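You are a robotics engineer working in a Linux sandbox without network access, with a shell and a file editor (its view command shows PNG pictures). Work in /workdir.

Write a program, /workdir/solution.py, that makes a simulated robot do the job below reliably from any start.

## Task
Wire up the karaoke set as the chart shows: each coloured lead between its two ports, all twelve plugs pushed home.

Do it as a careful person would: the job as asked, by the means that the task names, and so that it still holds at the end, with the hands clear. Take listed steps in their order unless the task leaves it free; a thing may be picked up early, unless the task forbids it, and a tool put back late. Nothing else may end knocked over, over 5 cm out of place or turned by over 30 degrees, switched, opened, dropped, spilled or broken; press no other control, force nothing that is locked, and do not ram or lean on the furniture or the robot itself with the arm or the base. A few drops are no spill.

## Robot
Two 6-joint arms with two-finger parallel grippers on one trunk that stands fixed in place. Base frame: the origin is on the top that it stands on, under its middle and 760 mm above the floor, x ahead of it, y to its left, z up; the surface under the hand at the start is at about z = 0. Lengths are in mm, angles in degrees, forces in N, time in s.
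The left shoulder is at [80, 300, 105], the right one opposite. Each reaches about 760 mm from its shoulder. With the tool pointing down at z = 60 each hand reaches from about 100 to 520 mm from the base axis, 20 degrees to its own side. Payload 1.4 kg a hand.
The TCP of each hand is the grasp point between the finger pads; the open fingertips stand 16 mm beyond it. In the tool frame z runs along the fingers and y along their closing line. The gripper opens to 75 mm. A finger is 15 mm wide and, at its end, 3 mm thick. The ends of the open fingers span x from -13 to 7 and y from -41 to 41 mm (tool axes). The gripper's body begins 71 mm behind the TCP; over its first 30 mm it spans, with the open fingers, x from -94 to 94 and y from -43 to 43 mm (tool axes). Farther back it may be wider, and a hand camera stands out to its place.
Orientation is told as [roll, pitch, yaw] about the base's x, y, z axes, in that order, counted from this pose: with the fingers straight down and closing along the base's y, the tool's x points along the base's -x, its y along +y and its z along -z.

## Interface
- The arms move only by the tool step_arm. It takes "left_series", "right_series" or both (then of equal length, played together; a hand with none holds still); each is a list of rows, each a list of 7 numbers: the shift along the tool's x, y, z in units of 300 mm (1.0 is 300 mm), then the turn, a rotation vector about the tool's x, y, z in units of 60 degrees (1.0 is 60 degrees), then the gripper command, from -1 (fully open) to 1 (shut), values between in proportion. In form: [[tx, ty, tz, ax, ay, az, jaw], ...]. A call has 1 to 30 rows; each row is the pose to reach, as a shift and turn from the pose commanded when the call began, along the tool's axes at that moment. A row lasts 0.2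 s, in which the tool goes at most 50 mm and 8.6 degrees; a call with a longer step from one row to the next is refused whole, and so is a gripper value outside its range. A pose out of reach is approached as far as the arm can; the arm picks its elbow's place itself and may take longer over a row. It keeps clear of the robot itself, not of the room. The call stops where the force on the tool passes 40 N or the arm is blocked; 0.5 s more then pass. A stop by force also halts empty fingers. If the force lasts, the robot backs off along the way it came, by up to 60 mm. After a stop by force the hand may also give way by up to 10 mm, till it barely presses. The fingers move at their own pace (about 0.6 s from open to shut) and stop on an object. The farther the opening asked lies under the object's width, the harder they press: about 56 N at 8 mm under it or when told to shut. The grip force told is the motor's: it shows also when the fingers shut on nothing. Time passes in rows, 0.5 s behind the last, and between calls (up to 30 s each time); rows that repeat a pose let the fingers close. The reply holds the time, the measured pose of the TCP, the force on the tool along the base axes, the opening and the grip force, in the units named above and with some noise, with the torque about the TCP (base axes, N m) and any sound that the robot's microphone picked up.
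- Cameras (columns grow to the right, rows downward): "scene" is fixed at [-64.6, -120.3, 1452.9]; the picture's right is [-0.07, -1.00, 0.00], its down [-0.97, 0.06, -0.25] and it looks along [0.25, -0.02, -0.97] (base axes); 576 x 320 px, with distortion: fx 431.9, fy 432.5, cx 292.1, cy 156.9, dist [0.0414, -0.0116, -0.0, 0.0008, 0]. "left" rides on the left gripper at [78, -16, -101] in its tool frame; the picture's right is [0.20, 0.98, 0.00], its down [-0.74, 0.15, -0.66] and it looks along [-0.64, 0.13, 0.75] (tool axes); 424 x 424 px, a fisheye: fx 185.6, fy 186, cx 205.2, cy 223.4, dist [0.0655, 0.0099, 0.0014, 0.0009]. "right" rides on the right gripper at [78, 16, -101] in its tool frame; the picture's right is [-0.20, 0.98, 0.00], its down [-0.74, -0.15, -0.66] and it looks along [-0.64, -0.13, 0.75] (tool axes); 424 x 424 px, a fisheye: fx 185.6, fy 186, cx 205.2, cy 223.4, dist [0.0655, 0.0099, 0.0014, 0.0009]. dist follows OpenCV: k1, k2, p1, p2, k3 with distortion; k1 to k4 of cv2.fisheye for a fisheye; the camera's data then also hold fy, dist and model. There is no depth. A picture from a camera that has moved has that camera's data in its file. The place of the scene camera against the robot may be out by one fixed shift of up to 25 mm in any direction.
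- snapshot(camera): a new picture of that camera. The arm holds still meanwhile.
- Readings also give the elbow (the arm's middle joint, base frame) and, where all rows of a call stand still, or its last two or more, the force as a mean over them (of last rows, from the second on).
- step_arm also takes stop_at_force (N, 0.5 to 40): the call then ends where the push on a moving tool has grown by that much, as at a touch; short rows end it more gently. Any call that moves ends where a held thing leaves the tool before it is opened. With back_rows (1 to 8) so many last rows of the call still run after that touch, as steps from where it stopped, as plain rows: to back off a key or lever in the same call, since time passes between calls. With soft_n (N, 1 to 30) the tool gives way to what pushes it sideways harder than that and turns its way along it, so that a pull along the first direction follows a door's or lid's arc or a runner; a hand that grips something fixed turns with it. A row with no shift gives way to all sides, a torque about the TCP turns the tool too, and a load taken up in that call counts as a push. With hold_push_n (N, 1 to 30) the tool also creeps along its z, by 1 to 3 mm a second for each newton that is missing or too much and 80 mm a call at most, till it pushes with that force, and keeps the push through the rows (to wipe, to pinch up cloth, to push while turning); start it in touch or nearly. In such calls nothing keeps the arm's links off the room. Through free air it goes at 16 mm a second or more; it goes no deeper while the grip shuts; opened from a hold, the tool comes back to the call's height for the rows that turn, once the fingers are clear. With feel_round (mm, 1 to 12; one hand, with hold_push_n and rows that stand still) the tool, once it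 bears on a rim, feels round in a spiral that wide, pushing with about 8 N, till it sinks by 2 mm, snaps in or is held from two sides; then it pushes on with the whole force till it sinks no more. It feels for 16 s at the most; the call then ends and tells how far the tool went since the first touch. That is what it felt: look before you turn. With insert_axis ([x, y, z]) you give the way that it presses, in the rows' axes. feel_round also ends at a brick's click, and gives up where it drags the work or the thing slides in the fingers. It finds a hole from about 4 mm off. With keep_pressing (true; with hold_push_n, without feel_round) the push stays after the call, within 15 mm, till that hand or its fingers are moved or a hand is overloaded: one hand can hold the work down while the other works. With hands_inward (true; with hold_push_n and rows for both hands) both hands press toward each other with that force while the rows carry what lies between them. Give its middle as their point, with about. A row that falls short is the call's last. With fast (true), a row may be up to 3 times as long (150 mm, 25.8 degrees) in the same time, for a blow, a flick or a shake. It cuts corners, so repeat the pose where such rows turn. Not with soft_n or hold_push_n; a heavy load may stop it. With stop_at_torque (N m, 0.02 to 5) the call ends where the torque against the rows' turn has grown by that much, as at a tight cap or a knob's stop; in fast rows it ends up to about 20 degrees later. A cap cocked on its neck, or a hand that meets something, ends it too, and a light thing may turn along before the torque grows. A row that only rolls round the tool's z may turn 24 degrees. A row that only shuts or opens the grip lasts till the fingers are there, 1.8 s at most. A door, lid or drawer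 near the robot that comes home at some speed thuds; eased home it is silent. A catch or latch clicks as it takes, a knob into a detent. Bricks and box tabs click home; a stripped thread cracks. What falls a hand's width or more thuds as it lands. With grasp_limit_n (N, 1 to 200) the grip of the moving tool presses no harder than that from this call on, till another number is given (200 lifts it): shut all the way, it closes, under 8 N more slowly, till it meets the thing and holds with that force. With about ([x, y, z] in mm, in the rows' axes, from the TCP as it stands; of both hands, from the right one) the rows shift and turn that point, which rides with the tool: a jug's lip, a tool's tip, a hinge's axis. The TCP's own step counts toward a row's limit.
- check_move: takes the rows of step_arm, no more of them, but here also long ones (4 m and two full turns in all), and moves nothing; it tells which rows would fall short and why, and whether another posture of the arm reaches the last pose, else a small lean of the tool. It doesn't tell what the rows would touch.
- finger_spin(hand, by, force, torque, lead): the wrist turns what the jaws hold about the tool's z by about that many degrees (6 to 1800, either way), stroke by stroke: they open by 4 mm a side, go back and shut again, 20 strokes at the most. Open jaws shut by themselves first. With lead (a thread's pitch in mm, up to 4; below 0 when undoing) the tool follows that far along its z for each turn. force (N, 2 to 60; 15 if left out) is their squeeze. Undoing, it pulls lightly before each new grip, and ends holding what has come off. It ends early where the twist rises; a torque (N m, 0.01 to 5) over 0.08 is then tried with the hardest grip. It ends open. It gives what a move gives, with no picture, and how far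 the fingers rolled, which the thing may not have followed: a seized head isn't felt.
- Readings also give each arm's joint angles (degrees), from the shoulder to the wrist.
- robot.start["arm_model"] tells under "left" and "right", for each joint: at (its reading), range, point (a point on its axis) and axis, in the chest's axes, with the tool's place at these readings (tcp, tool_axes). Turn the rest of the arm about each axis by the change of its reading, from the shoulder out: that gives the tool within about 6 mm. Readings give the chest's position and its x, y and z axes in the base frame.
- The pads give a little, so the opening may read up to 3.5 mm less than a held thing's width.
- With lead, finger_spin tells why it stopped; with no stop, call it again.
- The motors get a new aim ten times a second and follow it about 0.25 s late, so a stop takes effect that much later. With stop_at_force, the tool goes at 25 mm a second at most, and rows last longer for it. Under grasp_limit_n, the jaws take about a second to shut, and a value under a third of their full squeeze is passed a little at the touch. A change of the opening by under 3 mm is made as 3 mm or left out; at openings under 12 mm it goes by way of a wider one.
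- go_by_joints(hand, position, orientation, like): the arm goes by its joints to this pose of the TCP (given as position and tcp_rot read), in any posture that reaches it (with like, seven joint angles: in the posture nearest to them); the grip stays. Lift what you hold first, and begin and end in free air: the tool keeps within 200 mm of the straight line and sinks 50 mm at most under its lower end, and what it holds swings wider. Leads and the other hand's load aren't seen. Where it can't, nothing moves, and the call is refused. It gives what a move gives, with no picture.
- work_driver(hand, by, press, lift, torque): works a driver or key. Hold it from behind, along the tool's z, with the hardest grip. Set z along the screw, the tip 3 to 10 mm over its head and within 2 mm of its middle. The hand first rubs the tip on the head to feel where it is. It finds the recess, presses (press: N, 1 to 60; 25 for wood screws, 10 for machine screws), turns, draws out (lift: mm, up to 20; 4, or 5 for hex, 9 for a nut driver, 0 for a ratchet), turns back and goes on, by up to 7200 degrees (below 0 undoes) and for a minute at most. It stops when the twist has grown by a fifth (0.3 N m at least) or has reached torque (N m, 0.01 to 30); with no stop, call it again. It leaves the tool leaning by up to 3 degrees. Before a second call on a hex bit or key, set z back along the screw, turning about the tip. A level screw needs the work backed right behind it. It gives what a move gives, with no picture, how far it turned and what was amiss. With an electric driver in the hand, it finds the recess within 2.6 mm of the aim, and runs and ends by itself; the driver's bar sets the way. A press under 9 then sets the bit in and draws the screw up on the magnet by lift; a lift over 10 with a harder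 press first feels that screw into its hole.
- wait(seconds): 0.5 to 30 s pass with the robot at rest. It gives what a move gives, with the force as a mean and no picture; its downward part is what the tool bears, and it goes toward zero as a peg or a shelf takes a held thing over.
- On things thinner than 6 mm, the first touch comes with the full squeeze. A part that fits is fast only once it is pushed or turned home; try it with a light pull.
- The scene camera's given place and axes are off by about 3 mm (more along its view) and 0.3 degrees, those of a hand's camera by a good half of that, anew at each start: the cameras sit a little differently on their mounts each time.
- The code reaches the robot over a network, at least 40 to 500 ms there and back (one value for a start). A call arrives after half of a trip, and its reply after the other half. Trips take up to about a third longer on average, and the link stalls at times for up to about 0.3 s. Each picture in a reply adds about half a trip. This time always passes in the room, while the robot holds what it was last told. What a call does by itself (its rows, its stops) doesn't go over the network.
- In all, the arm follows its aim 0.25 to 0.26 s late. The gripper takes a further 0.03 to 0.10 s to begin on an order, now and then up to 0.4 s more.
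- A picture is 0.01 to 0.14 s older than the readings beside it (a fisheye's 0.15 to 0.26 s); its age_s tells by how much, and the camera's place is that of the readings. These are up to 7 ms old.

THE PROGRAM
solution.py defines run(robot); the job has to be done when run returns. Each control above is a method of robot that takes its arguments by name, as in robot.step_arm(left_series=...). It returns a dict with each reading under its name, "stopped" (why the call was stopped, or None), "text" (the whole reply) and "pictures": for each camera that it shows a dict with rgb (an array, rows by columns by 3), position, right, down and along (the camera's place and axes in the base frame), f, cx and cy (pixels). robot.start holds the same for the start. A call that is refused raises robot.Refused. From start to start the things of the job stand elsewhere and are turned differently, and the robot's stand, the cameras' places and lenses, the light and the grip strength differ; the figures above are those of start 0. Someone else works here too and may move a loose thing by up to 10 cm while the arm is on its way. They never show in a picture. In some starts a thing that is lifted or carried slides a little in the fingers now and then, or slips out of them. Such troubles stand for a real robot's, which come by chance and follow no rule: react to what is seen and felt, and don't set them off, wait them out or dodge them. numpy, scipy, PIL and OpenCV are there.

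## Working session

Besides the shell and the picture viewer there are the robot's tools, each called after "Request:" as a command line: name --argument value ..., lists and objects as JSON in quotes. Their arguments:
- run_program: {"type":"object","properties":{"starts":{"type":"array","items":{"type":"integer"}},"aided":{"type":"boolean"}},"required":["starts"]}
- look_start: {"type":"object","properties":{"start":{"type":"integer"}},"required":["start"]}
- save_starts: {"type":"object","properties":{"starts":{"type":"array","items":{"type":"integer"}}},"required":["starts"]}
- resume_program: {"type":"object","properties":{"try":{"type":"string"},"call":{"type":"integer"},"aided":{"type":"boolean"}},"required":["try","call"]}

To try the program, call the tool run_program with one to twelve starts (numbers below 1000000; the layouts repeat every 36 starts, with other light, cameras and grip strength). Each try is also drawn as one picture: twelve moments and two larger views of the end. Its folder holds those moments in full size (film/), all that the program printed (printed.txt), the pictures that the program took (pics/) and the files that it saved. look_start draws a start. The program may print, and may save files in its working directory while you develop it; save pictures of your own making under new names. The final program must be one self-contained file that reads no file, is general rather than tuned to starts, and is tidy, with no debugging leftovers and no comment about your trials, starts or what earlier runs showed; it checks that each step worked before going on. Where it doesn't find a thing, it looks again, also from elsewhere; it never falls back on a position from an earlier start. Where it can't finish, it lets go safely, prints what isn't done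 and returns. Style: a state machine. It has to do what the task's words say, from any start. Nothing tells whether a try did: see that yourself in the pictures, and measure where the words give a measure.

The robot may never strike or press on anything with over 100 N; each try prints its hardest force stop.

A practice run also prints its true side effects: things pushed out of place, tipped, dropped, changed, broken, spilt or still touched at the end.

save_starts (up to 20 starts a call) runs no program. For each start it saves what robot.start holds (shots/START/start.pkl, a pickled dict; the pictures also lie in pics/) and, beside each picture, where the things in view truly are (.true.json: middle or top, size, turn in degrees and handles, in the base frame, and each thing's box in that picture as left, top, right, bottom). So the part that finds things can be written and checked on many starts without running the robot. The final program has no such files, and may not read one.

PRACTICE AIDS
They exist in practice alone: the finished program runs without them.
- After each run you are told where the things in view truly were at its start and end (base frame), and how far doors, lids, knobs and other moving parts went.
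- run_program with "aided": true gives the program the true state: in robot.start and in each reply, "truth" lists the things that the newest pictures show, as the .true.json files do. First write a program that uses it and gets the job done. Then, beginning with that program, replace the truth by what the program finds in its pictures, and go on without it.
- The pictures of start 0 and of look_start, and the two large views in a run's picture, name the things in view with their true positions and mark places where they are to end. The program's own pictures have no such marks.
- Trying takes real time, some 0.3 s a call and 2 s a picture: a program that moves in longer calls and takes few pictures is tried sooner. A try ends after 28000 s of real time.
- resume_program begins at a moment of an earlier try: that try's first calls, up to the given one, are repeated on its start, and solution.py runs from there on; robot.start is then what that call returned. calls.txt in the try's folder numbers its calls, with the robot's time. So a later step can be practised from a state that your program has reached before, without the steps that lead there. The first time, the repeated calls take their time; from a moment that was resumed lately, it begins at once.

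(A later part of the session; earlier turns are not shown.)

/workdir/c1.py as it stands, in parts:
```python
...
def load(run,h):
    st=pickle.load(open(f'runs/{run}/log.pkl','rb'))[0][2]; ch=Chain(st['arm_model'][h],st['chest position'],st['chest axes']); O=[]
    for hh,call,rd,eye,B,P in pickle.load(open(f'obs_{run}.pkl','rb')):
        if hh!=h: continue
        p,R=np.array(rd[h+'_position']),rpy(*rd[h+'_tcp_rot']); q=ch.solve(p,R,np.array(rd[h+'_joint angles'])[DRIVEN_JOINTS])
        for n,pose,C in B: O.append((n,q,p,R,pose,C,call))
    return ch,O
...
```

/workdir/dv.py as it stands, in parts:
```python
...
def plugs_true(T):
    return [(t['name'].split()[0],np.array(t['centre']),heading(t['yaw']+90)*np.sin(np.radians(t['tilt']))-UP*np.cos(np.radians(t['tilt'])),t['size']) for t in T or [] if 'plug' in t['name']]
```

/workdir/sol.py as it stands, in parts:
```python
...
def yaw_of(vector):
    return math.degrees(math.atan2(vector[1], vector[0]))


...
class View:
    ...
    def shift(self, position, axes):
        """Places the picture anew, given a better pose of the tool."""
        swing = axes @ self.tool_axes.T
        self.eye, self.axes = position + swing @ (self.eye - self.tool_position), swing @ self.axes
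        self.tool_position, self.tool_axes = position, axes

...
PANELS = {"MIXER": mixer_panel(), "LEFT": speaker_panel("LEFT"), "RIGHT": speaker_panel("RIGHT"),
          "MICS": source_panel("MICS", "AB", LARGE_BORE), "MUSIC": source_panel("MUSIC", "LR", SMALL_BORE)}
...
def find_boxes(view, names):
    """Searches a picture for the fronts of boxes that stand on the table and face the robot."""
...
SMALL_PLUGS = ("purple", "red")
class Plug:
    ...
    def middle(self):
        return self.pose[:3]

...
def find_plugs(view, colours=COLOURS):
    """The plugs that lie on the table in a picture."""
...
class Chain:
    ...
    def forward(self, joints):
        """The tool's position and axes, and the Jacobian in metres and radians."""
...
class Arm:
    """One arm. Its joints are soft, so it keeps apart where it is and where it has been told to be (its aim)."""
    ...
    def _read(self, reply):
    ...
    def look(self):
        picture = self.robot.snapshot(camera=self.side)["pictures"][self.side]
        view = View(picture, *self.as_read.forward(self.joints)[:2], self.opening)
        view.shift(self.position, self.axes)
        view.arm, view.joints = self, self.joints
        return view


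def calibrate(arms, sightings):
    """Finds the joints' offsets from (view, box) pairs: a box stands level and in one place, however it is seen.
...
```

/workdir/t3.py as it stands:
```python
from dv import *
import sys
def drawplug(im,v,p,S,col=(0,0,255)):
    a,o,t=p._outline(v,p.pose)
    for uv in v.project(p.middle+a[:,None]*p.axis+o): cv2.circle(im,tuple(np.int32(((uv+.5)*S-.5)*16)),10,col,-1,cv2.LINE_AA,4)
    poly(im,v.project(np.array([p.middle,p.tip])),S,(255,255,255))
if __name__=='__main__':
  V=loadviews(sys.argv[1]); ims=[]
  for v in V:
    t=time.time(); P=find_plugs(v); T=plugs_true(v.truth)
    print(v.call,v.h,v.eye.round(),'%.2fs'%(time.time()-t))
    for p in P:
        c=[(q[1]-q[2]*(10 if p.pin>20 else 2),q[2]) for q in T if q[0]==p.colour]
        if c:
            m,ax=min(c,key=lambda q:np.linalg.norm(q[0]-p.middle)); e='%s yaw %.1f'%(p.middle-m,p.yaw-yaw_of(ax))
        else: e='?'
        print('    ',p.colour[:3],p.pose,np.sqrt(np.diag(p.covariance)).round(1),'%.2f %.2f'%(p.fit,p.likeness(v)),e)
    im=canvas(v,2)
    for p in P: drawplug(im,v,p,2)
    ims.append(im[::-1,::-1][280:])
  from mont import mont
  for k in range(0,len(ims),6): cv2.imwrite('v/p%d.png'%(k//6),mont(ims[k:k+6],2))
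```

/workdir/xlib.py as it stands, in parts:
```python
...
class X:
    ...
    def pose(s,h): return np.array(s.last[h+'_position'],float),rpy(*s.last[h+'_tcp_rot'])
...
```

```bash
cd /workdir && grep -rhoE "(music player|microphone receiver|[a-z]+ speaker|[a-z ]*mixer)[^;]*" runs/*/*.txt runs/*/*.json 2>/dev/null | sort | uniq -c | head; ls runs/030_start16; python3 - <<'EOF'
import pickle,glob,json,collections
C=collections.Counter()
for f in glob.glob('shots/*/pics/*.true.json'):
    for t in list(json.load(open(f)).values())[1]:
        C[t['name']]+=1
        if 'plug' not in t['name'] and 'lead' not in t['name']: print(f,t)
print(C)
EOF
cat > t9.py <<'EOF'
from t3 import *
import json,glob,re
def truth0(s):
    P=set()
    for f in glob.glob(f'shots/{s%36}/pics/*.true.json'):
        for q in plugs_true(list(json.load(open(f)).values())[1]): P.add((q[0],*(q[1]-q[2]*(2 if q[0] in SMALL_PLUGS else 10)),yaw_of(q[2])))
    return P
class Replay:
    def __init__(s,run): s.L=pickle.load(open(f'runs/{run}/log.pkl','rb')); s.start=s.L[0][2]
    def views(s,arms):
        for k,(n,a,o) in enumerate(s.L[1:],1):
            if n=='step_arm':
                for arm in arms: arm._read(o)
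            if n=='snapshot' and a['camera']!='scene':
                s.snapshot=lambda camera:o; v=[x for x in arms if x.side==a['camera']][0].look(); v.call=k; v.truth=o.get('truth'); yield v
if __name__=='__main__':
  for run in sys.argv[1:]:
    r=Replay(run); arms=[Arm(r,'left'),Arm(r,'right')]; V=list(r.views(arms)); S=[(v,b) for v in V for b in find_boxes(v,list(PANELS))]
    B=calibrate(arms,S); T=truth0(int(run.split('start')[1])); E=[]
    print(run,' '.join('%d:%s'%(v.call,b.name) for v,b in S))
    for v in V:
        v.shift(*v.arm.chain.forward(v.joints)[:2])
        for p in find_plugs(v):
            c=[np.array(t[1:]) for t in T if t[0]==p.colour]
            if c:
                e=p.pose[[0,1,2,4]]-min(c,key=lambda t:np.linalg.norm(t[:3]-p.middle))
                if np.linalg.norm(e[:3])>25: print('  false',v.call,p.colour,p.pose,p.fit)
                else: E.append([*e,p.pose[3],p.fit,v.arm.outward,p.middle[1]])
    E=np.array(E)
    for o in (1,-1): print('  ',o,(E[:,6]==o).sum(),'mean',E[E[:,6]==o,:6].mean(0),'sd',E[E[:,6]==o,:6].std(0),'minfit',E[:,5].min().round(2))
EOF
python3 t9.py 030_start1 030_start16 030_start26 > v/a.txt & python3 t9.py 030_start29 030_start30 030_start3 > v/b.txt; wait; cat v/a.txt v/b.txt
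```

```text
calls.txt
film
film.png
log.pkl
pics
printed.txt
solution.py
Counter({'blue plug': 216, 'yellow plug': 216, 'green plug': 216, 'purple plug': 216, 'red plug': 216, 'blue lead': 108, 'yellow lead': 108, 'green lead': 108, 'purple lead': 108, 'red lead': 108, 'orange lead': 108})
030_start1 4:MICS 6:MICS 8:MICS 12:MIXER 12:LEFT 12:MICS 15:MIXER 15:RIGHT 15:MUSIC 17:MIXER 17:MUSIC 19:MIXER 19:LEFT 19:MICS 21:MIXER 21:RIGHT 21:MICS 23:MIXER 23:LEFT 23:MICS 25:RIGHT 25:MUSIC
   1 20 mean [ 7.35 -1.42 -7.15 -0.77 -1.32  0.88] sd [5.02 6.07 2.68 2.16 2.12 0.07] minfit 0.75
   -1 30 mean [-4.25 -5.51 -3.19 -1.09 -0.4   0.97] sd [3.4  4.41 1.25 1.52 1.22 0.04] minfit 0.75
030_start16 4:MIXER 4:LEFT 4:MICS 6:MIXER 8:MIXER 8:RIGHT 8:MICS 8:MUSIC 10:MIXER 10:MICS 10:MUSIC 12:MIXER 12:RIGHT 12:MUSIC 14:LEFT 14:MICS 16:MICS 19:MUSIC 21:MUSIC 23:MUSIC 27:MIXER 27:RIGHT 27:MUSIC
   1 31 mean [-5.63 -0.18 -1.78 -1.18  0.24  0.97] sd [1.02 3.02 1.63 1.6  0.93 0.06] minfit 0.58
   -1 8 mean [-3.15 -1.27 -4.95 -2.03 -0.14  0.87] sd [1.05 5.18 2.94 4.13 1.08 0.12] minfit 0.58
030_start26 4:MICS 6:MICS 8:MICS 12:LEFT 12:MICS 15:MIXER 15:MUSIC 17:MIXER 17:MUSIC 19:MIXER 19:MICS 21:MIXER 21:MICS 23:MIXER 23:LEFT 23:MICS
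   1 13 mean [-9.89  1.45 -2.58 -0.59  0.34  0.98] sd [2.66 3.12 2.29 1.79 1.15 0.02] minfit 0.82
   -1 22 mean [-15.85  -3.59  -5.25  -1.07  -0.52   0.96] sd [2.12 4.92 1.59 1.8  1.25 0.05] minfit 0.82
030_start29 4:LEFT 4:MICS 6:MICS 8:MICS 10:MIXER 10:MICS 12:MIXER 12:LEFT 12:MICS 15:MIXER 15:RIGHT 17:MIXER 19:MIXER 19:MICS 21:MIXER 21:RIGHT 21:MICS 23:MIXER 23:MICS 25:RIGHT 25:MUSIC 27:RIGHT 27:MUSIC
  false 4 yellow [ 341.4   514.67   23.3    -7.32 -135.82] 0.53125
  false 10 yellow [288.39 297.41  -0.36  -0.92  -0.76] 0.9722222222222222
  false 12 green [357.   257.2    3.3   -1.24 -11.91] 0.9736842105263158
  false 17 red [ 280.29 -580.81    1.29   -1.66    0.91] 0.9444444444444444
  false 17 yellow [283.37 -57.48   0.42  -1.    -0.2 ] 1.0
  false 23 green [357.52 257.57   5.09   0.58 -13.54] 1.0
   1 12 mean [21.72  3.84 -3.89 -0.59 -0.17  0.97] sd [1.3  3.37 1.09 1.35 0.67 0.04] minfit 0.83
   -1 17 mean [22.56  1.42 -3.5   0.48 -0.08  0.97] sd [1.11 2.43 1.17 0.47 0.89 0.04] minfit 0.83
030_start30 4:MICS 6:MICS 8:MICS 10:MICS 12:MIXER 12:LEFT 12:MICS 15:MIXER 15:RIGHT 15:MUSIC 17:MIXER 17:MUSIC 19:MIXER 19:LEFT 19:MICS 21:MIXER 21:MICS 23:MIXER 23:LEFT 23:MICS 25:RIGHT 25:MUSIC 27:RIGHT
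   1 14 mean [ -9.8   10.83  -4.34 -10.95   0.26   0.96] sd [ 6.17  3.55  2.23 46.36  1.23  0.03] minfit 0.71
   -1 26 mean [  6.93   6.34  -3.65 -11.01  -0.45   0.97] sd [ 7.52  3.69  1.21 48.13  1.01  0.06] minfit 0.71
030_start3 4:MICS 6:MICS 8:MICS 12:MIXER 12:LEFT 12:MICS 15:MIXER 15:RIGHT 15:MUSIC 17:MIXER 17:MUSIC 19:MIXER 19:MICS 21:MIXER 21:MICS 23:MIXER 23:MICS 25:MUSIC
  false 6 yellow [ 313.86  509.04   20.49   -5.38 -132.23] 0.59375
  false 6 yellow [ 392.82  439.98    5.22    6.47 -120.75] 0.5217391304347826
  false 17 red [ 241.46 -614.98   -5.2    -5.05  -12.23] 0.9166666666666666
   1 14 mean [-10.67  -2.45  -4.07  -0.47   0.15   0.95] sd [1.53 4.65 1.88 1.98 1.09 0.04] minfit 0.72
   -1 24 mean [-13.43  -5.12  -6.38  -0.49  -0.19   0.92] sd [2.23 5.21 2.65 1.12 1.58 0.08] minfit 0.72
```

```bash
cd /workdir && ls && cat build.sh && wc -l src/* && cat src/00_head.py src/10_geometry.py src/20_view.py
```

```text
ba.py
ba18.pkl
build.sh
c1.py
cam.py
col.py
data.py
devlog.py
dv.py
e1.py
e10.py
e11.py
e12.py
e13.py
e14.py
e15.py
e16.py
e17.py
e18.py
e19.py
e2.py
e20.py
e21.py
e22.py
e23.py
e3.py
e4.py
e5.py
e6.py
e7.py
e8.py
e9.py
fg.py
fg2.py
fitfont.py
gm.py
gp.py
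h1.py
h2.py
k2.py
k3.py
kin.py
m18.py
mk.sh
mm.py
mont.py
obs_005_start18.pkl
obs_005_start25.pkl
obs_005_start9.pkl
open_left.npy
open_right.npy
ortho.py
ov.py
p1.py
pics
r1.py
runs
sharp.py
shots
sol.py
solution.py
src
st.py
start0
t1.py
t2.py
t3.py
t4.py
t5.py
t6.py
t7.py
t8.py
t9.py
tex.pkl
tex.py
up.py
v
vis0.py
xarm.py
xd2.py
xdo.py
xlib.py
zz.py
#!/bin/bash
# build.sh [extra files...] : sol.py = the modules; solution.py = sol.py + extras
cd /workdir; cat src/*.py > sol.py; cat sol.py "$@" > solution.py
    9 src/00_head.py
   68 src/10_geometry.py
   92 src/20_view.py
  320 src/30_faces.py
  159 src/40_plugs.py
  176 src/50_arm.py
  824 total
"""Wires up the karaoke set."""
import copy
import math
from itertools import product

import cv2
import numpy as np
from scipy.spatial.transform import Rotation

# ---------------------------------------------------------------- geometry

UP = np.array([0.0, 0.0, 1.0])
TOOL_DOWN = np.diag([-1.0, 1.0, -1.0])


def unit(vector):
    return vector / np.linalg.norm(vector, axis=-1, keepdims=True)


def turn(degrees):
    """The rotation matrix of a rotation vector."""
    return Rotation.from_rotvec(np.array(degrees, float), degrees=True).as_matrix()


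def turn_of(matrix):
    """The rotation vector of a rotation matrix."""
    return Rotation.from_matrix(matrix).as_rotvec(degrees=True)


def tool_axes(tilt, yaw):
    """Axes of a tool that faces along yaw, its fingers swung forward by tilt."""
    return turn([0, 0, yaw]) @ turn([0, -tilt, 0]) @ TOOL_DOWN


def heading(yaw):
    return np.array([math.cos(math.radians(yaw)), math.sin(math.radians(yaw)), 0.0])


def yaw_of(vector):
    return math.degrees(math.atan2(vector[1], vector[0]))


def between(corners, count=5):
    """The corners of a convex body together with points on all lines between them."""
    corners = np.array(corners, float)
    share = np.linspace(0, 1, count)[:, None, None, None]
    return (corners[:, None] * share + corners[None] * (1 - share)).reshape(-1, 3)


def disc(radius):
    return cv2.getStructuringElement(cv2.MORPH_ELLIPSE, (2 * radius + 1, 2 * radius + 1))


def peak_offset(before, top, after):
    """Where a parabola through three samples peaks, counted from the middle one."""
    return (before - after) / min(2 * (before - 2 * top + after), -1e-9)


def robust_fit(misfit, prior, start):
    """Minimises |misfit(x)|^2 + |prior(x)|^2, discounting outliers among the misfits.

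    Returns x, its covariance and the misfits that remain."""
    x = np.array(start, float)
    steps = 1e-3 * np.eye(len(x))
    for scale in (12, 6, 3, 2, 2, 2):
        def stacked(at):
            return np.concatenate([misfit(at), prior(at)])

        rest, values = misfit(x), stacked(x)
        weight = np.ones(len(values))
        weight[:len(rest)] = 1 / (1 + (rest / scale) ** 2)
        slope = np.array([stacked(x + step) - values for step in steps]).T / 1e-3
        covariance = np.linalg.inv(slope.T @ (weight[:, None] * slope))
        x -= covariance @ slope.T @ (weight * values)
    return x, covariance, misfit(x)


# ---------------------------------------------------------------- pictures

TABLE_TONE = np.array([140.0, 143.0, 128.0])
HUES = {"red": 3, "orange": 24, "yellow": 46, "green": 127, "blue": 220, "purple": 275}
LEAST_SATURATION = {"red": 0.45, "orange": 0.5, "yellow": 0.5, "green": 0.28, "blue": 0.38, "purple": 0.22}
COLOURS = list(HUES)
FINGER_PARTS = [
    [(5, 0, 17.5), (5, 3, 17.5), (-7, 0, 16), (-7, 3, 16), (4, 0, -7), (4, 9, -7), (-24, 0, -7), (-24, 4, -7)],
    [(4, 0, -7), (4, 9, -7), (-24, 0, -7), (-24, 4, -7), (5, 3, -52), (5, 25, -52), (-45, 0, -34),
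     (-45, 8, -34), (5, 26, -68), (-60, 0, -45)],
]


class View:
    """A hand camera's picture, placed where the arm's readings say that it was taken."""

    def __init__(self, picture, position, axes, opening):
        self.tool_position, self.tool_axes = position, axes
        self.eye = np.array(picture["position"], float)
        left, _, right = np.linalg.svd(np.array([picture[name] for name in ("right", "down", "along")], float).T)
        self.axes = left @ right
        self.focal = np.array([picture["f"], picture["fy"]])
        self.centre = np.array([picture["cx"], picture["cy"]])
        self.lens = np.poly1d([*picture["dist"][::-1], 1.0])
        rgb = np.asarray(picture["rgb"], np.float32)
        pixels = np.dstack(np.meshgrid(np.arange(rgb.shape[1]), np.arange(rgb.shape[0])))
        self.hidden = self._gripper_mask(pixels, opening)
        self.rgb = self._balanced(rgb, pixels)
        self.grey = self.rgb.mean(axis=2)
        self.colour = self._colour_labels()

    def shift(self, position, axes):
        """Places the picture anew, given a better pose of the tool."""
        swing = axes @ self.tool_axes.T
        self.eye, self.axes = position + swing @ (self.eye - self.tool_position), swing @ self.axes
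        self.tool_position, self.tool_axes = position, axes

    def project(self, points):
        seen = (np.asarray(points, float) - self.eye) @ self.axes
        aside = np.hypot(seen[..., 0], seen[..., 1]) + 1e-9
        angle = np.arctan2(aside, seen[..., 2])
        return seen[..., :2] * (angle * self.lens(angle ** 2) / aside)[..., None] * self.focal + self.centre

    def ray(self, pixels):
        flat = (np.asarray(pixels, float) - self.centre) / self.focal
        radius = np.hypot(flat[..., 0], flat[..., 1]) + 1e-9
        angles = np.linspace(0, 1.8, 2000)
        angle = np.interp(radius, angles * self.lens(angles ** 2), angles)
        seen = np.concatenate([flat * (np.sin(angle) / radius)[..., None], np.cos(angle)[..., None]], axis=-1)
        return seen @ self.axes.T

    @staticmethod
    def sample(image, pixels):
        smooth = image.dtype == np.float32
        return cv2.remap(image, pixels.astype(np.float32), None, cv2.INTER_CUBIC if smooth else cv2.INTER_NEAREST,
                         borderMode=cv2.BORDER_REPLICATE)

    def cover(self, mask, corners):
        """Paints the outline of a convex body into mask."""
        outline = cv2.convexHull(np.int32(np.round(self.project(between(corners)) * 8)))
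        cv2.fillConvexPoly(mask, outline, 1, cv2.LINE_8, 3)

    def _gripper_mask(self, pixels, opening):
        """Marks the pixels that show the hand itself or lie outside the lens's circle."""
        mask = np.uint8(np.linalg.norm(pixels - self.centre, axis=2) > 1.21 * self.focal[0])
        mask[[0, -1]] = mask[:, [0, -1]] = 1
        half = max(38, opening / 2 + 20)
        parts = [(np.array(part) + [0, opening / 2, 0]) * [1, side, 1] for part in FINGER_PARTS for side in (1, -1)]
        parts.append(list(product((2, -94), (half, -half), (-65, -85))))
        parts.append(list(product((-14, -74), (32, -32), (-80, -220))))
        for part in parts:
            self.cover(mask, self.tool_position + np.array(part) @ self.tool_axes.T)
        return cv2.dilate(mask, disc(2))

    def _balanced(self, rgb, pixels):
        """Takes out the camera's brightness and colour cast, going by the table top."""
        thinned = np.s_[::4, ::4]
        table = (self.ray(pixels[thinned])[..., 2] < -0.6) & (self.hidden[thinned] == 0)
        tones = rgb[thinned][table]
        tones = tones[tones.sum(axis=1) > 0.6 * np.percentile(tones.sum(axis=1), 70)]
        return rgb * np.float32(TABLE_TONE / np.maximum(np.median(tones, axis=0), 1))

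    def _colour_labels(self):
        """Per pixel, 1 + the index of the lead colour that it shows, or 0."""
        hue, saturation, value = cv2.split(cv2.cvtColor(cv2.GaussianBlur(self.rgb, (0, 0), 0.6), cv2.COLOR_RGB2HSV))
        off = np.abs((hue[..., None] - np.float32(list(HUES.values())) + 180) % 360 - 180)
        nearest = off.argmin(axis=2)
        needed = np.array([LEAST_SATURATION[colour] for colour in COLOURS])[nearest]
        vivid = (saturation > needed) & (saturation * value > 18) & (off.min(axis=2) < 30)
        return np.uint8(np.where(vivid, nearest + 1, 0))
```

```bash
cd /workdir && cat src/30_faces.py
```

```text
# ---------------------------------------------------------------- the boxes

# Capitals as pen strokes, 69 high: the width of each and its lines as x, y, x, y, ...
GLYPHS = {
    " ": (28, []),
    "1": (56, [[11, 52, 30, 65, 30, 5], [12, 5, 47, 5]]),
    "2": (56, [[10, 54, 18, 64, 37, 64, 44, 55, 42, 43, 10, 12, 10, 5, 46, 5]]),
    "A": (72, [[9, 0, 33, 69, 39, 69, 63, 0], [20, 23, 52, 23]]),
    "B": (72, [[46, 36, 61, 28, 61, 13, 48, 6, 14, 6, 14, 63, 46, 63, 57, 57, 57, 44, 46, 36, 14, 36]]),
    "C": (72, [[60, 52, 51, 62, 30, 64, 15, 54, 11, 35, 15, 15, 30, 5, 51, 6, 62, 18]]),
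    "E": (67, [[58, 6, 14, 6, 14, 63, 56, 63], [14, 35, 53, 35]]),
    "F": (61, [[14, 0, 14, 63, 52, 63], [14, 32, 51, 32]]),
    "G": (78, [[62, 53, 53, 63, 30, 64, 15, 54, 11, 35, 15, 15, 30, 5, 52, 5, 66, 13, 66, 31, 45, 31]]),
    "H": (72, [[14, 0, 14, 69], [58, 0, 58, 69], [14, 35, 58, 35]]),
    "I": (28, [[14, 0, 14, 69]]),
    "L": (61, [[14, 69, 14, 6, 53, 6]]),
    "M": (83, [[13, 0, 13, 69, 19, 69, 42, 2, 64, 69, 70, 69, 70, 0]]),
    "N": (72, [[13, 0, 13, 69, 17, 69, 55, 0, 59, 0, 59, 69]]),
    "O": (78, [[48, 64, 30, 64, 15, 54, 11, 35, 15, 15, 30, 5, 48, 5, 63, 15, 67, 35, 63, 54, 48, 64]]),
    "R": (72, [[14, 0, 14, 63, 48, 63, 60, 56, 60, 40, 48, 32, 14, 32], [42, 32, 62, 0]]),
    "S": (67, [[54, 54, 46, 64, 22, 64, 13, 55, 15, 43, 52, 28, 56, 16, 46, 5, 20, 5, 10, 16]]),
    "T": (61, [[7, 63, 54, 63], [30, 63, 30, 0]]),
    "U": (72, [[13, 69, 13, 20, 22, 6, 48, 6, 58, 20, 58, 69]]),
    "X": (67, [[9, 0, 57, 69], [58, 0, 10, 69]]),
}
PORT_HEIGHT = 30.0
ART_SCALE = 2
ART_MARGIN = 20


def lettering(text):
    """The text in white on black, capitals 69 pixels high, the first row at the foot."""
    image = np.zeros((70, sum(GLYPHS[letter][0] for letter in text)), np.uint8)
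    left = 0
    for letter in text:
        width, strokes = GLYPHS[letter]
        cv2.polylines(image, [np.int32(stroke).reshape(-1, 2) + [left, 0] for stroke in strokes], False, 255, 13)
        left += width
    return np.float32(image) / 255


class Panel:
    """What the front of a box looks like, in mm: a to the right and b up from the middle of its row of ports."""

    def __init__(self, half_width, foot, top, depth, ports, words, tones, cone=None):
        self.half_width, self.foot, self.top, self.depth = half_width, foot, top, depth
        self.ports, self.tones = {label: a for label, (a, _) in ports.items()}, tones
        self.corner = np.array([-round(half_width), round(foot)]) - ART_MARGIN
        size = (np.array([round(half_width), round(top)]) + ART_MARGIN - self.corner) * ART_SCALE + 1
        self.grid = np.dstack(np.meshgrid(*map(np.arange, size))) / ART_SCALE + self.corner
        self.art = np.ones(size[::-1], np.float32)
        self.patches, self.edges = [], []
        for a, bore in ports.values():
            self._paint_disc((a, 0), 9, tones["socket"])
            self._paint_disc((a, 0), bore + 1.4, tones["ring"])
            self._paint_disc((a, 0), bore, tones["socket"] * 0.7)
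            self.patches.append(((a, 0), (11, 11)))
        self.title = [self._paint_word(*word) for word in words][0]
        for a in np.linspace(12 - half_width, half_width - 12, round(half_width / 10)):
            self.edges += [((a, foot), (0, -1)), ((a, top), (0, 1))]
        for b in np.linspace(foot + 12, top - 12, round((top - foot) / 20)):
            self.edges += [((-half_width, b), (-1, 0)), ((half_width, b), (1, 0))]
        if cone:
            b, radius = cone
            self._paint_disc((0, b), radius, tones["cone"])
            for angle in np.radians(np.arange(0, 360, 30)):
                self.patches.append(((radius * math.cos(angle), b + radius * math.sin(angle)), (7, 7)))

    def _paint_disc(self, centre, radius, tone):
        inside = (radius - np.linalg.norm(self.grid - centre, axis=2)) * ART_SCALE + 0.5
        self.art += np.float32(np.clip(inside, 0, 1) * (tone - self.art))

    def _paint_word(self, text, a, b, height):
        image, scale = np.pad(lettering(text), 20), 69 / height
        place = (self.grid - (a, b)) * scale + (np.array(image.shape[::-1]) - 1) / 2
        ink = cv2.remap(cv2.GaussianBlur(image, (0, 0), 0.2 * scale), np.float32(place), None, cv2.INTER_LINEAR)
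        self.art += ink * (self.tones["ink"] - self.art)
        width = (image.shape[1] - 40) / scale
        count = math.ceil(width / 24)
        for piece in range(count):
            self.patches.append(((a + width * ((piece + 0.5) / count - 0.5), b), (width / count / 2 + 2, height / 2 + 2)))
        return self.window((a, b), (max(width / 2 + 3, 24), height / 2 + 2))

    def window(self, centre, half):
        """The slice of the art round a place."""
        low, high = (np.round((np.array(centre) + side * np.array(half) - self.corner) * ART_SCALE).astype(int)
                     for side in (-1, 1))
        return np.s_[low[1]:high[1] + 1, low[0]:high[0] + 1]


LARGE_BORE, SMALL_BORE = 3.3, 1.8
LIGHT_PANEL = {"ink": 0.2, "socket": 0.15, "ring": 0.55}
GREY_PANEL = {"ink": 2.7, "socket": 0.45, "ring": 1.15}
DARK_PANEL = {"ink": 3.5, "socket": 0.7, "ring": 1.6, "cone": 0.6}


def source_panel(title, labels, bore):
    words = [(title, -0.25, 32.2, 10.55), (labels[0], -30.25, 17, 9), (labels[1], 29.75, 17, 9)]
    return Panel(74.3, -24.5, 44.4, 130, {labels[0]: (-30, bore), labels[1]: (30, bore)}, words, GREY_PANEL)


def speaker_panel(title):
    words = [(title, -0.25, 131.7, 10.6), ("IN", -0.25, 17, 8.8)]
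    return Panel(54.2, -24.6, 144.6, 120, {"IN": (0, LARGE_BORE)}, words, DARK_PANEL, cone=(75, 44.5))


def mixer_panel():
    ports = {"OUT L": (-100, LARGE_BORE), "MIC 1": (-60, LARGE_BORE), "MIC 2": (-20, LARGE_BORE),
             "MUSIC L": (20, SMALL_BORE), "MUSIC R": (60, SMALL_BORE), "OUT R": (100, LARGE_BORE)}
    heights = {"OUT": 8.0, "MIC": 8.55, "MUSIC": 5.8}
    words = [(label, a - 0.25, 16.8, heights[label.split()[0]]) for label, (a, _) in ports.items()]
    return Panel(123.5, -23.5, 63.5, 110, ports, [("ECHO MIXER", -0.25, 51.7, 10.5)] + words, LIGHT_PANEL)


PANELS = {"MIXER": mixer_panel(), "LEFT": speaker_panel("LEFT"), "RIGHT": speaker_panel("RIGHT"),
          "MICS": source_panel("MICS", "AB", LARGE_BORE), "MUSIC": source_panel("MUSIC", "LR", SMALL_BORE)}


class Box:
    """Where a box's front is, as one arm sees it.

    The pose is the middle of the row of ports and three angles: roll, pitch and the yaw of the way in."""

    def __init__(self, name, pose):
        self.name, self.panel = name, PANELS[name]
        self.pose = np.array(pose, float)
        self.covariance = np.diag([20.0, 20, 20, 3, 3, 8]) ** 2
        self.seen_from = None
        self.score = 0.0

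    @staticmethod
    def frame(pose):
        """The front's origin and its axes to the right, up and inward."""
        inward, left, up = Rotation.from_euler("xyz", pose[3:], degrees=True).as_matrix().T
        return pose[:3], -left, up, inward

    @property
    def inward(self):
        return self.frame(self.pose)[3]

    def place(self, ab):
        origin, right, up, _ = self.frame(self.pose)
        ab = np.asarray(ab, float)
        return origin + ab[..., :1] * right + ab[..., 1:] * up

    def port(self, label):
        return self.place([self.panel.ports[label], 0])

    def corners(self):
        panel = self.panel
        front = self.place(list(product((-panel.half_width, panel.half_width), (panel.foot, panel.top))))
        return np.vstack([front, front + panel.depth * self.inward])

    def track(self, view, reach, others=()):
        """Corrects the pose by a new picture, looking up to reach mm off. Tells whether the front was seen."""
        trial = copy.copy(self)
        level = np.array([0, 0, PORT_HEIGHT, 0, 0, 0])
        if self.seen_from is None:
            expected = np.where([1, 1, 0, 0, 0, 1], self.pose, level)
            covariance = np.diag([30.0, 30, 10, 3, 3, 10]) ** 2
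        else:
            moved = np.linalg.norm(view.eye - self.seen_from)
            expected = self.pose
            covariance = self.covariance + np.diag([0.7 + 0.04 * moved] * 3 + [0.3 + 0.012 * moved] * 3) ** 2
        stiffness = np.linalg.cholesky(np.linalg.inv(covariance)).T
        blind = view.hidden | cv2.dilate(np.uint8(view.colour > 0), disc(2))
        for other in others:
            corners = other.corners()
            depth = (corners - self.pose[:3]) @ self.inward
            if depth.min() < -5:
                view.cover(blind, corners - np.maximum(depth, 0)[:, None] * self.inward)
        for radius in [r for r in (16, 8) if r < 2 * reach] + [4, 2.5]:
            marks, score = trial._marks(view, blind, radius)
            if score < 0.6 or len(marks) < 4:
                return False
            places, rays, weights = map(np.array, zip(*marks))

            def misfit(pose):
                origin, right, up, inward = self.frame(pose)
                hits = view.eye - origin + rays * ((origin - view.eye) @ inward / (rays @ inward))[:, None]
                return np.sum((hits @ np.array([right, up]).T - places) * weights, axis=1)

            trial.pose, trial.covariance, rest = robust_fit(misfit, lambda pose: stiffness @ (pose - expected), trial.pose)
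        if np.mean(np.abs(rest) < 3) < 0.6:
            return False
        self.pose, self.covariance, self.seen_from, self.score = trial.pose, trial.covariance, view.eye, score
        return True

    def title_likeness(self, view):
        """How well the title reads as this box's, from -1 to 1."""
        panel = self.panel
        places = panel.grid[panel.title]
        pixels = view.project(self.place(places))
        clear = view.sample(view.hidden, pixels) == 0
        if clear.mean() < 0.7:
            return 0.0
        art = cv2.GaussianBlur(panel.art, (0, 0), 0.7 * self._grain(view, places.mean(axis=(0, 1))) * ART_SCALE)[panel.title]
        image = view.sample(view.grey, pixels)
        parts = [part / (cv2.blur(part, (41, 81)) + 1e-3) for part in (art, image)]
        return np.corrcoef(*[(part - part.mean(axis=1, keepdims=True))[clear] for part in parts])[0, 1]

    def _marks(self, view, blind, radius):
        """Finds print and edges near where they are expected.

        Each mark is a place on the panel, the ray that shows it and the direction and weight in which it counts."""
        panel = self.panel
        pixels = view.project(self.place(panel.grid))
        image, clear = view.sample(view.grey, pixels), view.sample(blind, pixels) == 0
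        found, score = [], 0.0
        for centre, half in panel.patches:
            match = self._match_patch(image, clear, centre, half, radius, self._grain(view, centre))
            if match:
                likeness, shift, directions = match
                found += [(centre, shift, direction) for direction in directions]
                score += likeness ** 2 * len(directions) / 2
        for centre, outward in panel.edges:
            if radius <= (4 if outward == (0, -1) else 8):
                shift = self._match_edge(view, image, clear, centre, np.array(outward), radius)
                if shift is not None:
                    found.append((centre, shift, 0.6 * np.array(outward)))
        return [(centre, unit(self.place(centre + shift) - view.eye),
                 direction / math.hypot(0.12, 0.15 * self._grain(view, centre)))
                for centre, shift, direction in found], score

    def _grain(self, view, place):
        """How many mm of the panel one pixel covers."""
        sight = self.place(place) - view.eye
        return np.linalg.norm(sight) / view.focal[0] / math.sqrt(max(unit(sight) @ self.inward, 0.01))

    def _match_patch(self, image, clear, centre, half, radius, grain):
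        panel = self.panel
        window, margin = panel.window(centre, half), round(radius * ART_SCALE)
        around = tuple(slice(part.start - margin, part.stop + margin) for part in window)
        if grain > 3.2 or clear[window].mean() < 0.25:
            return None
        art = cv2.GaussianBlur(panel.art[around], (0, 0), 0.7 * grain * ART_SCALE)
        middle = np.s_[margin:-margin, margin:-margin]
        if radius > 4:
            scores = cv2.matchTemplate(image[around], art[middle], cv2.TM_CCOEFF_NORMED)
        else:
            scores = cv2.matchTemplate(art, image[window], cv2.TM_CCOEFF_NORMED, mask=np.uint8(clear[window]))[::-1, ::-1]
        scores = np.where(np.abs(scores) <= 1, scores, 0)
        steps = np.arange(-margin, margin + 1) / margin
        row, column = np.unravel_index(np.argmax(scores - 0.05 * np.add.outer(steps ** 2, steps ** 2)), scores.shape)
        if not (0 < row < 2 * margin and 0 < column < 2 * margin) or scores[row, column] < 0.7:
            return None
        near = scores[row - 1:row + 2, column - 1:column + 2]
        slope = np.array([near[1, 2] - near[1, 0], near[2, 1] - near[0, 1]]) / 2
        twist = (near[0, 0] + near[2, 2] - near[0, 2] - near[2, 0]) / 4
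        bend = -np.array([[near[1, 0] + near[1, 2] - 2 * near[1, 1], twist], [twist, near[0, 1] + near[2, 1] - 2 * near[1, 1]]])
        sharpness, axes = np.linalg.eigh(bend)
        firm = [(value, axis) for value, axis in zip(sharpness, axes.T) if value > max(0.15 * sharpness[1], 1e-4)]
        fine = sum(axis * np.clip(slope @ axis / value, -1, 1) for value, axis in firm)
        trust = math.sqrt(clear[window].mean()) * min(1.0, 0.35 / math.sqrt(1.001 - near[1, 1] ** 2))
        return near[1, 1], (np.array([column, row]) - margin + fine) / ART_SCALE, [trust * axis for _, axis in firm]

    def _match_edge(self, view, image, clear, centre, outward, radius):
        _, right, up, inward = self.frame(self.pose)
        sight, grain = view.eye - self.place(centre), self._grain(view, centre)
        wall = self.panel.depth * (sight @ (outward[0] * right + outward[1] * up)) / (self.panel.depth - sight @ inward)
        window = self.panel.window(centre, np.where(outward == 0, 7, radius + 1.5))
        if grain > 3.2 or not clear[window].all() or 0 < wall < radius + 3:
            return None
        profile = image[window].mean(axis=abs(outward[1]))[::outward.sum()]
        step = np.gradient(cv2.GaussianBlur(profile[None], (0, 0), 1.0)[0]) * ART_SCALE * grain
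        step = -step if self.panel.tones["ink"] < 1 else np.abs(step)
        best = 2 + int(np.argmax(step[2:-2]))
        rivals = step[np.abs(np.arange(len(step)) - best) > 2.5 * grain * ART_SCALE]
        if best in (2, len(step) - 3) or step[best] < 5 or rivals.max(initial=0) > 0.6 * step[best]:
            return None
        return self.panel.grid[window].mean(axis=(0, 1)) - centre + outward * (
            best + peak_offset(*step[best - 1:best + 2]) - (len(step) - 1) / 2) / ART_SCALE


def fine_detail(image):
    """What is left of a picture of 2 mm a pixel without its grain and its shading."""
    return cv2.GaussianBlur(image, (0, 0), 1.3) - cv2.GaussianBlur(image, (0, 0), 4)


def find_boxes(view, names):
    """Searches a picture for the fronts of boxes that stand on the table and face the robot."""
    patterns, hits = {}, {name: [] for name in names}
    for name in names:
        panel = PANELS[name]
        half = np.array([panel.half_width, (panel.top - panel.foot) / 2]) - 5
        window = panel.window((0, (panel.top + panel.foot) / 2), half)
        thinned = np.s_[::2 * ART_SCALE, ::2 * ART_SCALE]
        patterns[name] = (fine_detail(cv2.blur(panel.art, (3, 3))[window][thinned]), panel.grid[window][0, 0])
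    a, b = np.meshgrid(np.arange(-320, 321, 2.0), np.arange(-42, 165, 2.0))
    shade = np.log(view.grey.clip(0) + 25)
    blind = view.hidden | cv2.dilate(np.uint8(view.colour > 0), disc(1))
    for yaw, distance in product(range(-24, 25, 8), np.geomspace(150, 400, 26)):
        plane = Box(names[0], [*(view.eye + distance * heading(yaw))[:2], PORT_HEIGHT, 0, 0, yaw])
        coarse = view.project(plane.place(np.dstack([a, b])[::4, ::4]))
        pixels = view.sample(np.float32(coarse), np.dstack([a - a[0, 0], b - b[0, 0]]) / 8)
        detail = fine_detail(view.sample(shade, pixels)) * (cv2.dilate(view.sample(blind, pixels), disc(4)) == 0)
        for name, (pattern, corner) in patterns.items():
            strip = detail[:len(pattern) + 22]
            power = cv2.matchTemplate(strip ** 2, np.ones_like(pattern), cv2.TM_CCORR) + 2e-4 * pattern.size
            scores = cv2.matchTemplate(strip, pattern, cv2.TM_CCORR) / np.sqrt(power * np.sum(pattern ** 2))
            row, column = np.unravel_index(scores.argmax(), scores.shape)
            hits[name].append((scores.max(), [*plane.place([a[row, column], b[row, column]] - corner), 0, 0, yaw]))
    found = []
    for name in names:
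        tried = []
        for score, pose in sorted(hits[name], reverse=True):
            if score < 0.3 or len(tried) == 3:
                break
            if all(np.linalg.norm(np.subtract(pose, other)[:2]) > 30 for other in tried):
                tried.append(pose)
                box = Box(name, pose)
                if box.track(view, 8) and (box.score > 10.5 or box.title_likeness(view) > 0.75):
                    box.found = score
                    found.append(box)
                    break
    return [box for box in found if not any(
        np.linalg.norm(other.pose[:3] - box.pose[:3]) < 60 and other.title_likeness(view) > box.title_likeness(view)
        for other in found)]
```

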